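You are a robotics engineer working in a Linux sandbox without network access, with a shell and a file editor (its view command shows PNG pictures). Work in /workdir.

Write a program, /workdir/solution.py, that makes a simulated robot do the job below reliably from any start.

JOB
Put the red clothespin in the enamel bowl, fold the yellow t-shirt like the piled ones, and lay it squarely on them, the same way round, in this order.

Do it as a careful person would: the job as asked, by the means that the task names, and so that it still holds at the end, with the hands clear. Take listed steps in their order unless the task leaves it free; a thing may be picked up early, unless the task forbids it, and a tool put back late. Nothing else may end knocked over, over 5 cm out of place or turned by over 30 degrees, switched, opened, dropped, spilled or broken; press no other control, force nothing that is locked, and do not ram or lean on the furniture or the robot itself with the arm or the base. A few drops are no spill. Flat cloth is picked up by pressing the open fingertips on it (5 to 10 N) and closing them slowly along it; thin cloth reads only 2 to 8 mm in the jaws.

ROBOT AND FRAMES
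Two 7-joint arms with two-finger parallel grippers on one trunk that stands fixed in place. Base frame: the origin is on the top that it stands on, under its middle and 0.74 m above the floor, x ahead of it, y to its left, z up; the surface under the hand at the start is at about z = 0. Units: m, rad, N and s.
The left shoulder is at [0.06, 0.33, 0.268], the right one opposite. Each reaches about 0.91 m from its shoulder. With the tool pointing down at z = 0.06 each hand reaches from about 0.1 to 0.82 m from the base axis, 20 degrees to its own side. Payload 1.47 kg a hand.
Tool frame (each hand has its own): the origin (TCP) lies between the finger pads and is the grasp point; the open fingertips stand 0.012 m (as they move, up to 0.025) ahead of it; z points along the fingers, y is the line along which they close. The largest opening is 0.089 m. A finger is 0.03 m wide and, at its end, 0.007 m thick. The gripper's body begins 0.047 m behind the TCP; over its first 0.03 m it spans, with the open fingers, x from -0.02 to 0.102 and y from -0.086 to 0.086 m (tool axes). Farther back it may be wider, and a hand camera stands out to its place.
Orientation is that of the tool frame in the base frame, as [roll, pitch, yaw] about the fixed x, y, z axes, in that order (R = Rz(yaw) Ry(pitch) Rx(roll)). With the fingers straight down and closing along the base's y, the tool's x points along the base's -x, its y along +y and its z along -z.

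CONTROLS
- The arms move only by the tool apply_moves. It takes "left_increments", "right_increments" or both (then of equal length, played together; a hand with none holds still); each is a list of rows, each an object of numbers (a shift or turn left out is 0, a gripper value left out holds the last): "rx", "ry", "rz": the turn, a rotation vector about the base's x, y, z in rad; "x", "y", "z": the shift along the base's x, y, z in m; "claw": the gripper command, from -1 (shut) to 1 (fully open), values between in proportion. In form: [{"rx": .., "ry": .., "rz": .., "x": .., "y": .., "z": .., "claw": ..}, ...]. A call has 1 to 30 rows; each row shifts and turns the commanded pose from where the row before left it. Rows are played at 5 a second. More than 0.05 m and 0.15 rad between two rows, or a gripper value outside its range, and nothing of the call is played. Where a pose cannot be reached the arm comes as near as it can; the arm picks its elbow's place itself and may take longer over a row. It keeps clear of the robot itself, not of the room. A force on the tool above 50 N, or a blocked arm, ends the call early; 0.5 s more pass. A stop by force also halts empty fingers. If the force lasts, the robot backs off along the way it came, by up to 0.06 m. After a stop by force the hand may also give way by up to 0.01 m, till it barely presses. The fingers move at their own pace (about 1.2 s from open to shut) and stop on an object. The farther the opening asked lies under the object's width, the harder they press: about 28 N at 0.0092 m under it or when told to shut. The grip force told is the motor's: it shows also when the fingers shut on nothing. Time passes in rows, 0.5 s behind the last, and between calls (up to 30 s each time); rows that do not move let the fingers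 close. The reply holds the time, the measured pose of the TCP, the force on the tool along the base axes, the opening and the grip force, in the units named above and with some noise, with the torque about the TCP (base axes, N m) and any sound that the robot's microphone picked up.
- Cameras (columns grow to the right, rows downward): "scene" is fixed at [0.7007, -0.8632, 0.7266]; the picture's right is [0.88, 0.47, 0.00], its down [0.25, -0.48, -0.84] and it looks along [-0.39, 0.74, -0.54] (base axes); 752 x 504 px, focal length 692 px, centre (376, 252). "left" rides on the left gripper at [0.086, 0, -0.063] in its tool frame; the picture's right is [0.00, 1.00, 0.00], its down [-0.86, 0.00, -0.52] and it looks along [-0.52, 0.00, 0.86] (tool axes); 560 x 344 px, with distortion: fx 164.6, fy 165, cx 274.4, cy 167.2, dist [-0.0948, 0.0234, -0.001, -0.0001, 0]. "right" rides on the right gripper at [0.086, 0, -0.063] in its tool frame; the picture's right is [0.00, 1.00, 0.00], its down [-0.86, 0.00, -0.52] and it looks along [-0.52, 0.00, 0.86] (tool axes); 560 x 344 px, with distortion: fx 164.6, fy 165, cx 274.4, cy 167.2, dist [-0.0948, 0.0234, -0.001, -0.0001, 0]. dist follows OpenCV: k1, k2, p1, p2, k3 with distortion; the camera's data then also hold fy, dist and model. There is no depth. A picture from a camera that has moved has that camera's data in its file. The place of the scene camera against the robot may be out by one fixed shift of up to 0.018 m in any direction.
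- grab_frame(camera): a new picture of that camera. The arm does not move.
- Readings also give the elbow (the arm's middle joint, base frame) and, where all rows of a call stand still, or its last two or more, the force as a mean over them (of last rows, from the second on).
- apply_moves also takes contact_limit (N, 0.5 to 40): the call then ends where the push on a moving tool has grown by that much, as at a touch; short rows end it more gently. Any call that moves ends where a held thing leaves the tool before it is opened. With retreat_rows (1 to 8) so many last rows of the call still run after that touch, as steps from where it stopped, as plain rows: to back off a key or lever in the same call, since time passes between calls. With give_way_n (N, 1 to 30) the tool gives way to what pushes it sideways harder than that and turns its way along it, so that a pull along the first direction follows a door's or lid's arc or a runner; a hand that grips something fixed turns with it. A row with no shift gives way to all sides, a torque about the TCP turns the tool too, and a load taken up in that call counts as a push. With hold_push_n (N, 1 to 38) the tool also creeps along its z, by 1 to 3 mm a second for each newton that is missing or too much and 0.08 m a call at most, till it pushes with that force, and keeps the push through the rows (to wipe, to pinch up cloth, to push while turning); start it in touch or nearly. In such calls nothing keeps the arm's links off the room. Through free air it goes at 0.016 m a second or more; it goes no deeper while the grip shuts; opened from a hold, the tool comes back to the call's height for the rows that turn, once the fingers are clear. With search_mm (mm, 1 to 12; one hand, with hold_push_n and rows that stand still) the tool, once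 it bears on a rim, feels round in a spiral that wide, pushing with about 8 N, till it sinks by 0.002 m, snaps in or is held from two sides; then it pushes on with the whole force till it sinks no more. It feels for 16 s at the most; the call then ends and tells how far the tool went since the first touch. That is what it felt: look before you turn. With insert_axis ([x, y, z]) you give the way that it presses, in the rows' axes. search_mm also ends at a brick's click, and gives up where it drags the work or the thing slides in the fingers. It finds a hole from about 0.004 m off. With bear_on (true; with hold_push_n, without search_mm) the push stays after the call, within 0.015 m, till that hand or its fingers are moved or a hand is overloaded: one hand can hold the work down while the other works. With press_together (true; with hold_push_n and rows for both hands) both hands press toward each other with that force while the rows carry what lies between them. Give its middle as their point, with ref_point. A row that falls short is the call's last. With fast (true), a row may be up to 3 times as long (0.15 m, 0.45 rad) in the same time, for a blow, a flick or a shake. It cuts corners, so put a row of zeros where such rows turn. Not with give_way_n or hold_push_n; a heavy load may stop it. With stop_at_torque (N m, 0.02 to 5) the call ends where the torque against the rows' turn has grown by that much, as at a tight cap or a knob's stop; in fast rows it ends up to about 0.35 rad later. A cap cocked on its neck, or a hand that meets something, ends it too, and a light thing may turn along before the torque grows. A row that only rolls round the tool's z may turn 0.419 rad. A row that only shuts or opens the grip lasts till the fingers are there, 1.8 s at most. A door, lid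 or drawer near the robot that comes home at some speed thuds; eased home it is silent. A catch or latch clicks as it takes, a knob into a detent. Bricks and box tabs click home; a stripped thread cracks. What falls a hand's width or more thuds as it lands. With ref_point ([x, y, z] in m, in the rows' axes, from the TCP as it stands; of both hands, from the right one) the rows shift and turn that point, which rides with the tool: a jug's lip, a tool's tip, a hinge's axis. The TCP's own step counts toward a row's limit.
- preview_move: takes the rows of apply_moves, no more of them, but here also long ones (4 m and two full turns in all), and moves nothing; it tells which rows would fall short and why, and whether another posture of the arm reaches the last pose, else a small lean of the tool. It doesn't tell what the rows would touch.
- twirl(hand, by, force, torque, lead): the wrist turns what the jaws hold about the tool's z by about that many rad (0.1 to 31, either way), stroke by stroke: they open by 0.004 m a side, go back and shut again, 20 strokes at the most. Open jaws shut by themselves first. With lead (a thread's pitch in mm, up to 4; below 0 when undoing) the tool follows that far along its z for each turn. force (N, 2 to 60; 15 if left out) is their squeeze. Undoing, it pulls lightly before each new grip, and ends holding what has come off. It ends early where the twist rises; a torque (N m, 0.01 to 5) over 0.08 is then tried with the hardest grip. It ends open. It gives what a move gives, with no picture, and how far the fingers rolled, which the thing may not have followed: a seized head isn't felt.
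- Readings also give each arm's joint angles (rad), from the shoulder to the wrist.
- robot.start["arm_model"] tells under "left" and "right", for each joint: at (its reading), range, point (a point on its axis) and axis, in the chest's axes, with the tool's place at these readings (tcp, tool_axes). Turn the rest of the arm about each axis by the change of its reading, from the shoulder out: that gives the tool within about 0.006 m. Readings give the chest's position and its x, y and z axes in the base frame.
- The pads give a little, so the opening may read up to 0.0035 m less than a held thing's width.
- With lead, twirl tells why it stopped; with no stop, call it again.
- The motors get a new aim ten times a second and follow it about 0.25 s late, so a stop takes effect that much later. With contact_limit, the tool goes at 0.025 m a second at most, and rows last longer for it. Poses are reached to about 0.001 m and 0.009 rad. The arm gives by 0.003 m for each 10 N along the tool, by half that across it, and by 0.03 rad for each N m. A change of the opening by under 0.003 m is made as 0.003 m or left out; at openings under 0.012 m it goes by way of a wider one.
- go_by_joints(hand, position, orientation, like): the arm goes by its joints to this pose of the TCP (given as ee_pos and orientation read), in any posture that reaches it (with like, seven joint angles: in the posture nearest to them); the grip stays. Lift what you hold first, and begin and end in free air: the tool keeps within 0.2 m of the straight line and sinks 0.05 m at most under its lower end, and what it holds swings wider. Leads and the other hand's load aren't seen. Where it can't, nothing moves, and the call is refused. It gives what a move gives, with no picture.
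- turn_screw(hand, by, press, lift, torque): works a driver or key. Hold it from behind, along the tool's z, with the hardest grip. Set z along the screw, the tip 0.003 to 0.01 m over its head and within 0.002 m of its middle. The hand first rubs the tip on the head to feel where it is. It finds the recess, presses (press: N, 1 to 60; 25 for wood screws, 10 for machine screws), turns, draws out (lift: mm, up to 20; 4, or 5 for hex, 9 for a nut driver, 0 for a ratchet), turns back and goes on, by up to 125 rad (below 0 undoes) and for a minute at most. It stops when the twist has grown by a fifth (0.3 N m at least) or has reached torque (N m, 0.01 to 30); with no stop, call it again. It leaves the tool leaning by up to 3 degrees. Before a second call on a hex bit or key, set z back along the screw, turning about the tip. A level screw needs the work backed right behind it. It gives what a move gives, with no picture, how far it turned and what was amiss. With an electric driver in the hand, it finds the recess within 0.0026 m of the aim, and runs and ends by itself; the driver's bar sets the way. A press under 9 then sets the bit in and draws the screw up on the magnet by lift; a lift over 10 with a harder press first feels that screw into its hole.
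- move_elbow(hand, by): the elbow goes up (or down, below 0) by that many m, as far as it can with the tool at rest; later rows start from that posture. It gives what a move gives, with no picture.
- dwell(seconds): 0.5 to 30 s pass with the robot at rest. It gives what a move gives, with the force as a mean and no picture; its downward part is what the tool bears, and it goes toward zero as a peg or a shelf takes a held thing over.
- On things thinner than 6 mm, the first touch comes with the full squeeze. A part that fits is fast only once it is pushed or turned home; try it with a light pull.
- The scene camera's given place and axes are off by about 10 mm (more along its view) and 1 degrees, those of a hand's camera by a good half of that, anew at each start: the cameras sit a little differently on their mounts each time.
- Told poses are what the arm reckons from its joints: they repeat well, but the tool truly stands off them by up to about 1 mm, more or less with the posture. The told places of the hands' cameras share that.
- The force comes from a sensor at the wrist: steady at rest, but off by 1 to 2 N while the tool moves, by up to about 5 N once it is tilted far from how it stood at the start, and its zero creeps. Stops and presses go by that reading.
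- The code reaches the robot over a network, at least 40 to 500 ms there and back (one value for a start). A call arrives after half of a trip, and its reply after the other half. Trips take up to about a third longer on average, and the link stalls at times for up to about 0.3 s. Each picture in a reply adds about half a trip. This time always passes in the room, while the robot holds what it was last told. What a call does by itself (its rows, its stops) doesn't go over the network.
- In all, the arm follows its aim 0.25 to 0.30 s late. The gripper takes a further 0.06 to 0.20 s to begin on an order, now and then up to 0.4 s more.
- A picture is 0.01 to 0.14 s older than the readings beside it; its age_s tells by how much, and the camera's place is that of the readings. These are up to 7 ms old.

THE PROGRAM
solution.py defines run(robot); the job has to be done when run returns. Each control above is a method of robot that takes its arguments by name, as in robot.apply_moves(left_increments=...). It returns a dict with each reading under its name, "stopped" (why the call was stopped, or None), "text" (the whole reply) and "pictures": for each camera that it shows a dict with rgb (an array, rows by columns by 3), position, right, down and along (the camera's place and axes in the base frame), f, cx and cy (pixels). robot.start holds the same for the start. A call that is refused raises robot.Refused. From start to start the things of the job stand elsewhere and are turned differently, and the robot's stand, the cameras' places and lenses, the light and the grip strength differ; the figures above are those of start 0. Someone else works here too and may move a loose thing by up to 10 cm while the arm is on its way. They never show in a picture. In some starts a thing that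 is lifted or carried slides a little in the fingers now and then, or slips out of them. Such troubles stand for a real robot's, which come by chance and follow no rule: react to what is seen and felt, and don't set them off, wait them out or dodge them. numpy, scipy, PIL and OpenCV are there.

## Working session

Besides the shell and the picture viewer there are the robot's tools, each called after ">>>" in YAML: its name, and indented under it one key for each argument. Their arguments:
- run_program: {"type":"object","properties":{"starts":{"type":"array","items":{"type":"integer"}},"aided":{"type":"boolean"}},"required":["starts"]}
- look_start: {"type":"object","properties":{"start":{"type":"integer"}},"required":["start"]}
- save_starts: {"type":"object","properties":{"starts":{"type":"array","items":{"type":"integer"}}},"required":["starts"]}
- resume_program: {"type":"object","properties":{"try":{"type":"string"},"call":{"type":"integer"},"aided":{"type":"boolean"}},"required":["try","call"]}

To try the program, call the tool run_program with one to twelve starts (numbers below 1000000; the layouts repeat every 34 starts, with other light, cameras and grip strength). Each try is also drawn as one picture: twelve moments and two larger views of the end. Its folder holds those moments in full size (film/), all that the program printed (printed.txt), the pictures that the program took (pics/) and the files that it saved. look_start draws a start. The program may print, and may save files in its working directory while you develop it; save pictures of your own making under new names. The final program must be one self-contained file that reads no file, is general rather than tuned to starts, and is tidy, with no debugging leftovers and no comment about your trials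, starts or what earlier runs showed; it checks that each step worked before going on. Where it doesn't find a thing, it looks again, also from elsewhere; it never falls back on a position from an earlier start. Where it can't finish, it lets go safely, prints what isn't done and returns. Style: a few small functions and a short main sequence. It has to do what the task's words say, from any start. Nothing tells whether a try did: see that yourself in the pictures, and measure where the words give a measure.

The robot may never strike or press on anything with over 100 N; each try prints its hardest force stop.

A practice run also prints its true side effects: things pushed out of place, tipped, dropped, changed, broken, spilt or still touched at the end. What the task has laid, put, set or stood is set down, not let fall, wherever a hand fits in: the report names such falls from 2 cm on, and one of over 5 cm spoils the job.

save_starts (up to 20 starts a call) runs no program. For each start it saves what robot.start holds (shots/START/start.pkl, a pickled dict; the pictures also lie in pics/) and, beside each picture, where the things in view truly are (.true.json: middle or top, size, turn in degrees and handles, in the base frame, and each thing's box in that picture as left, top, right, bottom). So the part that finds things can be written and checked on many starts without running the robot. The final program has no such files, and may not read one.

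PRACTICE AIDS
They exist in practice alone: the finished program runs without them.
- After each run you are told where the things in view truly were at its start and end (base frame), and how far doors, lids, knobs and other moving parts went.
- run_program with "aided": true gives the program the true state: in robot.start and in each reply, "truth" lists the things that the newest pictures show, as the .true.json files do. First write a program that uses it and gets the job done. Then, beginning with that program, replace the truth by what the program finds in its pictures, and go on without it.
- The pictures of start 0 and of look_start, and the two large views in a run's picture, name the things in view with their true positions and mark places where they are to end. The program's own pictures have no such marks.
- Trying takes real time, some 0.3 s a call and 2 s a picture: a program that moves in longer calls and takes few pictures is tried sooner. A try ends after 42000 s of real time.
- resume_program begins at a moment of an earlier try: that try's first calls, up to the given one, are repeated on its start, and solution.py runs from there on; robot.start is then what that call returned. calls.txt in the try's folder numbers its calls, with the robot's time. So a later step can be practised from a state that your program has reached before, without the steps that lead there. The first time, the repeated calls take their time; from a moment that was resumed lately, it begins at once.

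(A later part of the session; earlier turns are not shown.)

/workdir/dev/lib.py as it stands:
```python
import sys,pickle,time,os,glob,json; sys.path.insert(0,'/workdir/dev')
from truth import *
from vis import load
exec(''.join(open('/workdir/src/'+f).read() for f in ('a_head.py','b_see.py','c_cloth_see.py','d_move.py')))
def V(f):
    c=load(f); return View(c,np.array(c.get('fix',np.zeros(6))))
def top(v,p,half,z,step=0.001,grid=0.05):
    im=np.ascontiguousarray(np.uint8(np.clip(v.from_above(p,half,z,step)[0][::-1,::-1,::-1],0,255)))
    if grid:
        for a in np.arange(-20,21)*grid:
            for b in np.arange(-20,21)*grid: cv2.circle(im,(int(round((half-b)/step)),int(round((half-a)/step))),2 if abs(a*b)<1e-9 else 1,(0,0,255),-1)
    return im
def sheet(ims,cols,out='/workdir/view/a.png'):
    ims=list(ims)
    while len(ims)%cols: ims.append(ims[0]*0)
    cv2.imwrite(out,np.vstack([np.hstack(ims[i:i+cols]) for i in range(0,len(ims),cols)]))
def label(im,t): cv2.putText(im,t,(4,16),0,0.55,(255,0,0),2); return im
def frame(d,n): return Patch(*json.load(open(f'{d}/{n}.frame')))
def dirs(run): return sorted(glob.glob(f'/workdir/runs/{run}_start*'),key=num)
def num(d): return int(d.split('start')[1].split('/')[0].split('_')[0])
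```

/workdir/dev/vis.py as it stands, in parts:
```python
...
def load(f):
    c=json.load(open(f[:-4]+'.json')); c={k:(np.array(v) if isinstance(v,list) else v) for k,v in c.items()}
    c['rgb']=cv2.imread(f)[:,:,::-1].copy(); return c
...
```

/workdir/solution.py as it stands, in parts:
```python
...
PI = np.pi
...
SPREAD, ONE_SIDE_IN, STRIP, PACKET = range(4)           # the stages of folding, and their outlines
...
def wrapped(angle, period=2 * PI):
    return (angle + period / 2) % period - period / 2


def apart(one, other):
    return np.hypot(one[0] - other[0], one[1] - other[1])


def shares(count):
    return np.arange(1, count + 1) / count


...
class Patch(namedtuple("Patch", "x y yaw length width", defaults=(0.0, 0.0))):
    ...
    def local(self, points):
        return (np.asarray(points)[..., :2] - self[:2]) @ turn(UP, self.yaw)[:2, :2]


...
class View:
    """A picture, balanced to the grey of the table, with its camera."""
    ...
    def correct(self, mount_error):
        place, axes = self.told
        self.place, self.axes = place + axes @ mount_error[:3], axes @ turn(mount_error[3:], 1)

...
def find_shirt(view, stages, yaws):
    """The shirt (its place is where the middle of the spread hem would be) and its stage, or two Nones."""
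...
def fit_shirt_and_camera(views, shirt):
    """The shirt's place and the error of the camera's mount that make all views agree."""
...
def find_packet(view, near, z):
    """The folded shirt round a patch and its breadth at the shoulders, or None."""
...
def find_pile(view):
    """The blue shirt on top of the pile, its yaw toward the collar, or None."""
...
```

>>> run_program:
  starts: [142,153,155,156,157,159,161,163,166,167,168,169]
  aided: false

```text
start 142: the program ran to its end; ended at 255 s after 125 calls; force stops 0; side effects: none; picture: runs/032_start142/film.png
truly, at the start (base frame, m): red clothespin middle [0.049, 0.111, 0.008], turned -111.0 degrees; enamel bowl middle [0.425, 0.279, 0.025], turned 1.0 degrees; yellow t-shirt middle [0.361, -0.081, 0.002], its own corners (two of the hem, then the upper outer ends) [[0.125, -0.241, 0.002], [0.135, 0.092, 0.002], [0.483, 0.168, 0.003], [0.468, -0.337, 0.003]], the middle of its top edge [0.564, -0.087, 0.002], 100% lying open; green clothespin middle [0.425, 0.267, 0.012], turned 177.0 degrees; blue clothespin middle [0.424, 0.291, 0.012], turned 9.0 degrees
truly, at the end (base frame, m): red clothespin middle [0.426, 0.278, 0.028], turned 86.0 degrees; enamel bowl middle [0.425, 0.279, 0.025], turned 1.0 degrees; yellow t-shirt middle [0.228, -0.548, 0.054], its own corners (two of the hem, then the upper outer ends) [[0.282, -0.483, 0.054], [0.248, -0.564, 0.05], [0.251, -0.493, 0.059], [0.28, -0.557, 0.051]], the middle of its top edge [0.331, -0.485, 0.043], 29% lying open; folded blue t-shirt middle [0.242, -0.55, 0.031], turned -67.0 degrees; folded green t-shirt middle [0.255, -0.553, 0.01], turned -69.0 degrees
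Not done: lay it squarely on the pile (the t-shirt is 2.8 cm off the pile's size or edges).

start 153: the program ran to its end; ended at 238 s after 122 calls; force stops 0; side effects: none; picture: runs/032_start153/film.png
truly, at the start (base frame, m): red clothespin middle [0.326, 0.204, 0.008], turned 105.0 degrees; enamel bowl middle [0.465, 0.169, 0.025], turned -129.0 degrees; yellow t-shirt middle [0.397, -0.205, 0.002], its own corners (two of the hem, then the upper outer ends) [[0.161, -0.365, 0.002], [0.171, -0.032, 0.002], [0.519, 0.044, 0.003], [0.504, -0.461, 0.003]], the middle of its top edge [0.6, -0.211, 0.002], 100% lying open; green clothespin middle [0.455, 0.177, 0.012], turned 47.0 degrees; blue clothespin middle [0.474, 0.161, 0.012], turned -121.0 degrees
truly, at the end (base frame, m): red clothespin middle [0.464, 0.166, 0.028], turned 138.0 degrees; enamel bowl middle [0.465, 0.169, 0.025], turned -129.0 degrees; yellow t-shirt middle [0.238, -0.546, 0.054], its own corners (two of the hem, then the upper outer ends) [[0.314, -0.474, 0.043], [0.244, -0.578, 0.047], [0.265, -0.494, 0.062], [0.283, -0.578, 0.06]], the middle of its top edge [0.351, -0.508, 0.051], 28% lying open; folded blue t-shirt middle [0.253, -0.546, 0.031], turned -82.0 degrees; folded green t-shirt middle [0.266, -0.548, 0.01], turned -85.0 degrees
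The t-shirt lies within 1.8 cm of the pile's size and edges.

start 155: the program ran to its end; ended at 244 s after 117 calls; force stops 0; side effects: none; picture: runs/032_start155/film.png
truly, at the start (base frame, m): red clothespin middle [0.152, -0.012, 0.008], turned 70.0 degrees; enamel bowl middle [0.308, 0.015, 0.025], turned 179.0 degrees; yellow t-shirt middle [0.384, -0.25, 0.002], its own corners (two of the hem, then the upper outer ends) [[0.153, -0.417, 0.002], [0.153, -0.084, 0.002], [0.499, 0.002, 0.003], [0.499, -0.502, 0.003]], the middle of its top edge [0.587, -0.25, 0.002], 100% lying open; blue clothespin middle [0.308, 0.003, 0.012], turned -173.0 degrees; green clothespin middle [0.308, 0.027, 0.012], turned -5.0 degrees; folded blue t-shirt middle [0.267, -0.59, 0.031], turned -75.0 degrees; folded green t-shirt middle [0.28, -0.588, 0.01], turned -78.0 degrees; wicker hamper middle [0.633, -0.75, 0.06], turned -90.0 degrees
truly, at the end (base frame, m): red clothespin middle [0.311, 0.015, 0.028], turned 87.0 degrees; enamel bowl middle [0.308, 0.015, 0.025], turned 179.0 degrees; yellow t-shirt middle [0.261, -0.595, 0.054], its own corners (two of the hem, then the upper outer ends) [[0.277, -0.574, 0.05], [0.343, -0.618, 0.048], [0.297, -0.563, 0.055], [0.297, -0.595, 0.047]], the middle of its top edge [0.379, -0.556, 0.045], 29% lying open; folded blue t-shirt middle [0.267, -0.59, 0.031], turned -75.0 degrees
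The t-shirt lies within 1.6 cm of the pile's size and edges.

start 156: the program ran to its end; ended at 210 s after 110 calls; force stops 0; side effects: none; picture: runs/032_start156/film.png
truly, at the start (base frame, m): red clothespin middle [0.2, 0.012, 0.008], turned -146.0 degrees; enamel bowl middle [0.227, 0.272, 0.025], turned 105.0 degrees; yellow t-shirt middle [0.504, -0.158, 0.002], its own corners (two of the hem, then the upper outer ends) [[0.456, -0.44, 0.002], [0.222, -0.202, 0.002], [0.408, 0.102, 0.003], [0.762, -0.258, 0.003]], the middle of its top edge [0.648, -0.016, 0.002], 100% lying open; green clothespin middle [0.239, 0.276, 0.012], turned -79.0 degrees; blue clothespin middle [0.216, 0.269, 0.012], turned 113.0 degrees
truly, at the end (base frame, m): red clothespin middle [0.232, 0.271, 0.028], turned -170.0 degrees; enamel bowl middle [0.227, 0.272, 0.025], turned 105.0 degrees; yellow t-shirt middle [0.685, -0.559, 0.054], its own corners (two of the hem, then the upper outer ends) [[0.693, -0.466, 0.05], [0.754, -0.525, 0.055], [0.675, -0.506, 0.055], [0.709, -0.536, 0.047]], the middle of its top edge [0.747, -0.451, 0.044], 29% lying open; blue clothespin middle [0.216, 0.269, 0.012], turned 113.0 degrees; green clothespin middle [0.239, 0.276, 0.012], turned -79.0 degrees
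The t-shirt lies within 1.2 cm of the pile's size and edges.

start 157: the program ran to its end; ended at 207 s after 106 calls; force stops 0; side effects: none; picture: runs/032_start157/film.png
truly, at the start (base frame, m): red clothespin middle [0.307, 0.171, 0.008], turned -33.0 degrees; enamel bowl middle [0.477, 0.181, 0.025], turned -158.0 degrees; yellow t-shirt middle [0.384, -0.2, 0.002], its own corners (two of the hem, then the upper outer ends) [[0.153, -0.367, 0.002], [0.153, -0.034, 0.002], [0.499, 0.052, 0.003], [0.499, -0.452, 0.003]], the middle of its top edge [0.587, -0.2, 0.002], 100% lying open; green clothespin middle [0.472, 0.192, 0.012], turned 18.0 degrees; blue clothespin middle [0.481, 0.169, 0.012], turned -150.0 degrees; folded blue t-shirt middle [0.237, -0.518, 0.031], turned -95.0 degrees
truly, at the end (base frame, m): red clothespin middle [0.476, 0.183, 0.028], turned -74.0 degrees; enamel bowl middle [0.477, 0.181, 0.025], turned -158.0 degrees; yellow t-shirt middle [0.224, -0.519, 0.054], its own corners (two of the hem, then the upper outer ends) [[0.298, -0.483, 0.06], [0.296, -0.562, 0.048], [0.266, -0.478, 0.063], [0.252, -0.562, 0.051]], the middle of its top edge [0.342, -0.515, 0.043], 28% lying open
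The t-shirt lies within 0.6 cm of the pile's size and edges.

start 159: the program ran to its end; ended at 225 s after 117 calls; force stops 0; side effects: none; picture: runs/032_start159/film.png
truly, at the start (base frame, m): red clothespin middle [0.167, -0.077, 0.008], turned 160.0 degrees; enamel bowl middle [0.241, 0.155, 0.025], turned -98.0 degrees; yellow t-shirt middle [0.475, -0.195, 0.002], its own corners (two of the hem, then the upper outer ends) [[0.428, -0.477, 0.002], [0.194, -0.24, 0.002], [0.379, 0.065, 0.003], [0.735, -0.293, 0.003]], the middle of its top edge [0.619, -0.052, 0.002], 100% lying open; blue clothespin middle [0.252, 0.153, 0.012], turned -90.0 degrees; green clothespin middle [0.229, 0.157, 0.012], turned 78.0 degrees
truly, at the end (base frame, m): red clothespin middle [0.241, 0.16, 0.028], turned -15.0 degrees; enamel bowl middle [0.241, 0.155, 0.025], turned -98.0 degrees; yellow t-shirt middle [0.678, -0.478, 0.053], its own corners (two of the hem, then the upper outer ends) [[0.756, -0.406, 0.043], [0.766, -0.505, 0.047], [0.708, -0.474, 0.051], [0.717, -0.508, 0.047]], the middle of its top edge [0.797, -0.45, 0.042], 29% lying open; blue clothespin middle [0.252, 0.153, 0.012], turned -90.0 degrees; green clothespin middle [0.229, 0.157, 0.012], turned 78.0 degrees
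The t-shirt lies within 1.5 cm of the pile's size and edges.

start 161: the program ran to its end; ended at 211 s after 108 calls; force stops 0; side effects: none; picture: runs/032_start161/film.png
truly, at the start (base frame, m): red clothespin middle [0.307, -0.06, 0.008], turned 7.0 degrees; enamel bowl middle [0.504, 0.168, 0.025], turned 28.0 degrees; yellow t-shirt middle [0.429, -0.305, 0.002], its own corners (two of the hem, then the upper outer ends) [[0.185, -0.452, 0.002], [0.212, -0.12, 0.002], [0.564, -0.062, 0.003], [0.523, -0.565, 0.003]], the middle of its top edge [0.631, -0.321, 0.002], 100% lying open; green clothespin middle [0.509, 0.157, 0.012], turned -156.0 degrees; blue clothespin middle [0.498, 0.178, 0.012], turned 36.0 degrees; folded blue t-shirt middle [0.316, -0.675, 0.031], turned -110.0 degrees; folded green t-shirt middle [0.322, -0.683, 0.01], turned -112.0 degrees
truly, at the end (base frame, m): red clothespin middle [0.504, 0.163, 0.028], turned 113.0 degrees; enamel bowl middle [0.504, 0.168, 0.025], turned 28.0 degrees; yellow t-shirt middle [0.309, -0.668, 0.054], its own corners (two of the hem, then the upper outer ends) [[0.415, -0.655, 0.06], [0.385, -0.742, 0.049], [0.339, -0.644, 0.051], [0.325, -0.679, 0.047]], the middle of its top edge [0.416, -0.701, 0.048], 27% lying open
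The t-shirt lies within 0.8 cm of the pile's size and edges.

start 163: the program ran to its end; ended at 250 s after 127 calls; force stops 0; side effects: none; picture: runs/032_start163/film.png
truly, at the start (base frame, m): red clothespin middle [0.216, 0.102, 0.008], turned -65.0 degrees; enamel bowl middle [0.569, 0.172, 0.025], turned -128.0 degrees; yellow t-shirt middle [0.425, -0.22, 0.002], its own corners (two of the hem, then the upper outer ends) [[0.195, -0.388, 0.002], [0.192, -0.055, 0.002], [0.538, 0.033, 0.003], [0.542, -0.472, 0.003]], the middle of its top edge [0.628, -0.219, 0.002], 100% lying open; green clothespin middle [0.56, 0.18, 0.012], turned 48.0 degrees; blue clothespin middle [0.579, 0.165, 0.012], turned -120.0 degrees; folded blue t-shirt middle [0.319, -0.597, 0.031], turned -65.0 degrees
truly, at the end (base frame, m): red clothespin middle [0.57, 0.178, 0.028], turned -44.0 degrees; enamel bowl middle [0.569, 0.172, 0.025], turned -128.0 degrees; yellow t-shirt middle [0.279, -0.608, 0.053], its own corners (two of the hem, then the upper outer ends) [[0.345, -0.524, 0.05], [0.31, -0.606, 0.046], [0.308, -0.585, 0.052], [0.323, -0.61, 0.051]], the middle of its top edge [0.384, -0.541, 0.043], 27% lying open; folded blue t-shirt middle [0.319, -0.597, 0.031], turned -65.0 degrees
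Not done: lay it squarely on the pile (the t-shirt is 2.8 cm off the pile's size or edges).

start 166: the program ran to its end; ended at 263 s after 119 calls; force stops 0; side effects: none; picture: runs/032_start166/film.png
truly, at the start (base frame, m): red clothespin middle [0.18, 0.113, 0.008], turned 52.0 degrees; enamel bowl middle [0.444, 0.162, 0.025], turned 24.0 degrees; yellow t-shirt middle [0.386, -0.219, 0.002], its own corners (two of the hem, then the upper outer ends) [[0.164, -0.398, 0.002], [0.146, -0.065, 0.002], [0.486, 0.039, 0.003], [0.515, -0.464, 0.003]], the middle of its top edge [0.589, -0.207, 0.002], 100% lying open; green clothespin middle [0.449, 0.151, 0.012], turned -160.0 degrees; blue clothespin middle [0.439, 0.172, 0.012], turned 32.0 degrees
truly, at the end (base frame, m): red clothespin middle [0.453, 0.164, 0.028], turned 110.0 degrees; enamel bowl middle [0.444, 0.162, 0.025], turned 24.0 degrees; yellow t-shirt middle [0.317, -0.65, 0.054], its own corners (two of the hem, then the upper outer ends) [[0.379, -0.558, 0.05], [0.394, -0.685, 0.05], [0.334, -0.601, 0.056], [0.364, -0.672, 0.047]], the middle of its top edge [0.432, -0.606, 0.043], 29% lying open
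The t-shirt lies within 1.1 cm of the pile's size and edges.

start 167: the program ran to its end; ended at 226 s after 118 calls; force stops 0; side effects: none; picture: runs/032_start167/film.png
truly, at the start (base frame, m): red clothespin middle [0.317, 0.237, 0.008], turned 171.0 degrees; enamel bowl middle [0.168, 0.5, 0.025], turned 102.0 degrees; yellow t-shirt middle [0.368, -0.015, 0.002], its own corners (two of the hem, then the upper outer ends) [[0.135, -0.18, 0.002], [0.138, 0.153, 0.002], [0.485, 0.236, 0.003], [0.481, -0.268, 0.003]], the middle of its top edge [0.571, -0.016, 0.002], 100% lying open; green clothespin middle [0.18, 0.502, 0.012], turned -82.0 degrees; blue clothespin middle [0.157, 0.497, 0.012], turned 110.0 degrees
truly, at the end (base frame, m): red clothespin middle [0.172, 0.507, 0.028], turned -174.0 degrees; enamel bowl middle [0.168, 0.5, 0.025], turned 102.0 degrees; yellow t-shirt middle [0.34, -0.425, 0.054], its own corners (two of the hem, then the upper outer ends) [[0.386, -0.337, 0.049], [0.43, -0.423, 0.046], [0.35, -0.376, 0.06], [0.367, -0.411, 0.047]], the middle of its top edge [0.431, -0.347, 0.043], 29% lying open; folded blue t-shirt middle [0.346, -0.419, 0.031], turned -57.0 degrees; folded green t-shirt middle [0.358, -0.423, 0.01], turned -59.0 degrees
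The t-shirt lies within 1.3 cm of the pile's size and edges.

start 168: the program ran to its end; ended at 225 s after 111 calls; force stops 0; side effects: none; picture: runs/032_start168/film.png
truly, at the start (base frame, m): red clothespin middle [0.277, 0.337, 0.008], turned -8.0 degrees; enamel bowl middle [0.474, 0.224, 0.025], turned -128.0 degrees; yellow t-shirt middle [0.418, -0.17, 0.002], its own corners (two of the hem, then the upper outer ends) [[0.189, -0.34, 0.002], [0.184, -0.007, 0.002], [0.529, 0.084, 0.003], [0.537, -0.42, 0.003]], the middle of its top edge [0.621, -0.167, 0.002], 100% lying open; green clothespin middle [0.465, 0.231, 0.012], turned 48.0 degrees; blue clothespin middle [0.484, 0.217, 0.012], turned -120.0 degrees
truly, at the end (base frame, m): red clothespin middle [0.472, 0.228, 0.028], turned -40.0 degrees; enamel bowl middle [0.474, 0.224, 0.025], turned -128.0 degrees; yellow t-shirt middle [0.337, -0.615, 0.054], its own corners (two of the hem, then the upper outer ends) [[0.397, -0.528, 0.051], [0.429, -0.621, 0.047], [0.371, -0.61, 0.051], [0.385, -0.633, 0.05]], the middle of its top edge [0.436, -0.553, 0.043], 28% lying open
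The t-shirt lies within 1.0 cm of the pile's size and edges.

start 169: the program ran to its end; ended at 200 s after 106 calls; force stops 0; side effects: none; picture: runs/032_start169/film.png
truly, at the start (base frame, m): red clothespin middle [0.393, 0.09, 0.008], turned 132.0 degrees; enamel bowl middle [0.624, 0.195, 0.025], turned -29.0 degrees; yellow t-shirt middle [0.406, -0.204, 0.002], its own corners (two of the hem, then the upper outer ends) [[0.181, -0.379, 0.002], [0.169, -0.046, 0.002], [0.512, 0.053, 0.003], [0.53, -0.452, 0.003]], the middle of its top edge [0.609, -0.196, 0.002], 100% lying open; green clothespin middle [0.618, 0.184, 0.012], turned 147.0 degrees; blue clothespin middle [0.63, 0.205, 0.012], turned -21.0 degrees; folded blue t-shirt middle [0.299, -0.571, 0.031], turned -77.0 degrees; folded green t-shirt middle [0.313, -0.57, 0.01], turned -79.0 degrees
truly, at the end (base frame, m): red clothespin middle [0.622, 0.196, 0.028], turned 57.0 degrees; enamel bowl middle [0.624, 0.195, 0.025], turned -29.0 degrees; yellow t-shirt middle [0.293, -0.576, 0.054], its own corners (two of the hem, then the upper outer ends) [[0.358, -0.51, 0.059], [0.391, -0.619, 0.043], [0.322, -0.523, 0.054], [0.32, -0.577, 0.047]], the middle of its top edge [0.408, -0.547, 0.043], 29% lying open; folded blue t-shirt middle [0.299, -0.571, 0.031], turned -77.0 degrees
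The t-shirt lies within 0.7 cm of the pile's size and edges.
```

```bash
cd /workdir && cmp solution.py final_031.py; python3 dev/endview.py 032 && cp view/a.png view/b.png && cat > dev/seq.py <<'EOF'
exec(open('/workdir/dev/lib.py').read())
# every look at the pile of some tries of the final build
ims=[]
for s in sys.argv[2:]:
    d=f'runs/{sys.argv[1]}_start{s}'; fs=sorted(glob.glob(d+'/pics/*_right.png'))[1:]; vs=[View(load(f)) for f in fs]
    for k in range(4):
        shirt=find_shirt(vs[k],[SPREAD],2*PI*shares(16))[0]
        if shirt: break
    shirt,err=fit_shirt_and_camera(vs[k:k+3],shirt)
    for v in vs: v.correct(err)
    i=max(j for j,v in enumerate(vs) if abs(v.place[2]-0.33)<0.017 and v.axes[2,2]<-0.9 and j<len(vs)-4 and (p:=find_pile(v)) and apart(p,v.place)<0.12)
    pile=find_pile(vs[i]); row_=[]
    for v,f in list(zip(vs,fs))[i+3:]:
        im=top(v,pile,0.17,0.054,0.001,grid=0)[:341,:341].copy(); cv2.rectangle(im,(170-92,170-116),(170+92,170+108),(0,200,0),1)
        r=find_packet(v,pile,0.054)
        if r: p,sh=r; print(s,f[-13:-10],np.round(1000*np.r_[pile.local(p[:2]),p[3:],sh]).astype(int),round(np.degrees(wrapped(p.yaw-pile.yaw))))
        row_.append(label(im,f'{s} '+f[-13:-10]))
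    ims+=(row_+[row_[0]*0]*5)[:5]
sheet(ims,5)
EOF
python3 dev/seq.py 032 142 163 153
```

```text
142 mount [ 3  0  7 -2 -6 -5] pile [ 0.239 -0.552] 24 [0.21  0.178] packet [  2  10 223 185 166] 8
153 mount [-1  2 -5 -6 -4  0] pile [ 0.249 -0.546] 9 [0.21  0.178] packet [  1   4 219 182 171] 7
155 mount [-2  2  3 -1 -7  0] pile [ 0.263 -0.59 ] 16 [0.209 0.177] packet [  7  -4 220 181 176] 2
156 mount [ 0  2  7 -4  0  1] pile [ 0.689 -0.554] 58 [0.211 0.178] packet [  3   0 223 183 178] 0
157 mount [-1  1  5 -3 -6  1] pile [ 0.233 -0.517] 0 [0.21  0.177] packet [  1  -1 216 182 182] 2
159 mount [ 3  2 -4 -4 -4 -2] pile [ 0.681 -0.476] 15 [0.211 0.178] packet [  6  -2 215 182 181] -4
161 mount [  2  -1 -11  -5  -5   2] pile [ 0.314 -0.673] -18 [0.211 0.178] packet [  3   3 210 185 186] 0
163 mount [ 5 -4 -3  2 -4  0] pile [ 0.315 -0.599] 26 [0.21  0.178] packet [-19  11 219 179 175] 3
166 mount [ 8  5 -7 -4  4 -2] pile [ 0.332 -0.645] 18 [0.21  0.178] packet [ -4  -3 221 185 182] 0
167 mount [4 3 2 4 6 1] pile [ 0.344 -0.419] 34 [0.21  0.177] packet [  3  -1 220 184 178] 3
168 mount [ 5 -1 -3 -7  5 -1] pile [ 0.343 -0.611] 26 [0.21  0.179] packet [  3  -2 213 184 184] 4
169 mount [ 0 -1 -5 -1 -6  1] pile [ 0.295 -0.571] 15 [0.21  0.178] packet [  4  -5 217 181 180] 0
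142 099 [156 122 276 426 442] 29
142 112 [  4   1 220 181 158] 2
142 122 [  3   9 222 185 162] 7
142 131 [  3  11 222 186 165] 8
142 151 [  2  10 223 185 166] 8
163 107 [174 159 244 419 310] 11
163 120 [-19   7 215 181 168] 0
163 130 [-19  10 217 182 173] 5
163 139 [-18  11 217 183 175] 6
163 154 [-19  11 219 179 175] 3
153 102 [161  97 222 352 201] 17
153 116 [  4   4 215 182 164] 9
153 126 [  4   4 214 184 171] 9
153 135 [  3   5 214 185 170] 9
153 150 [  1   4 219 182 171] 7
```

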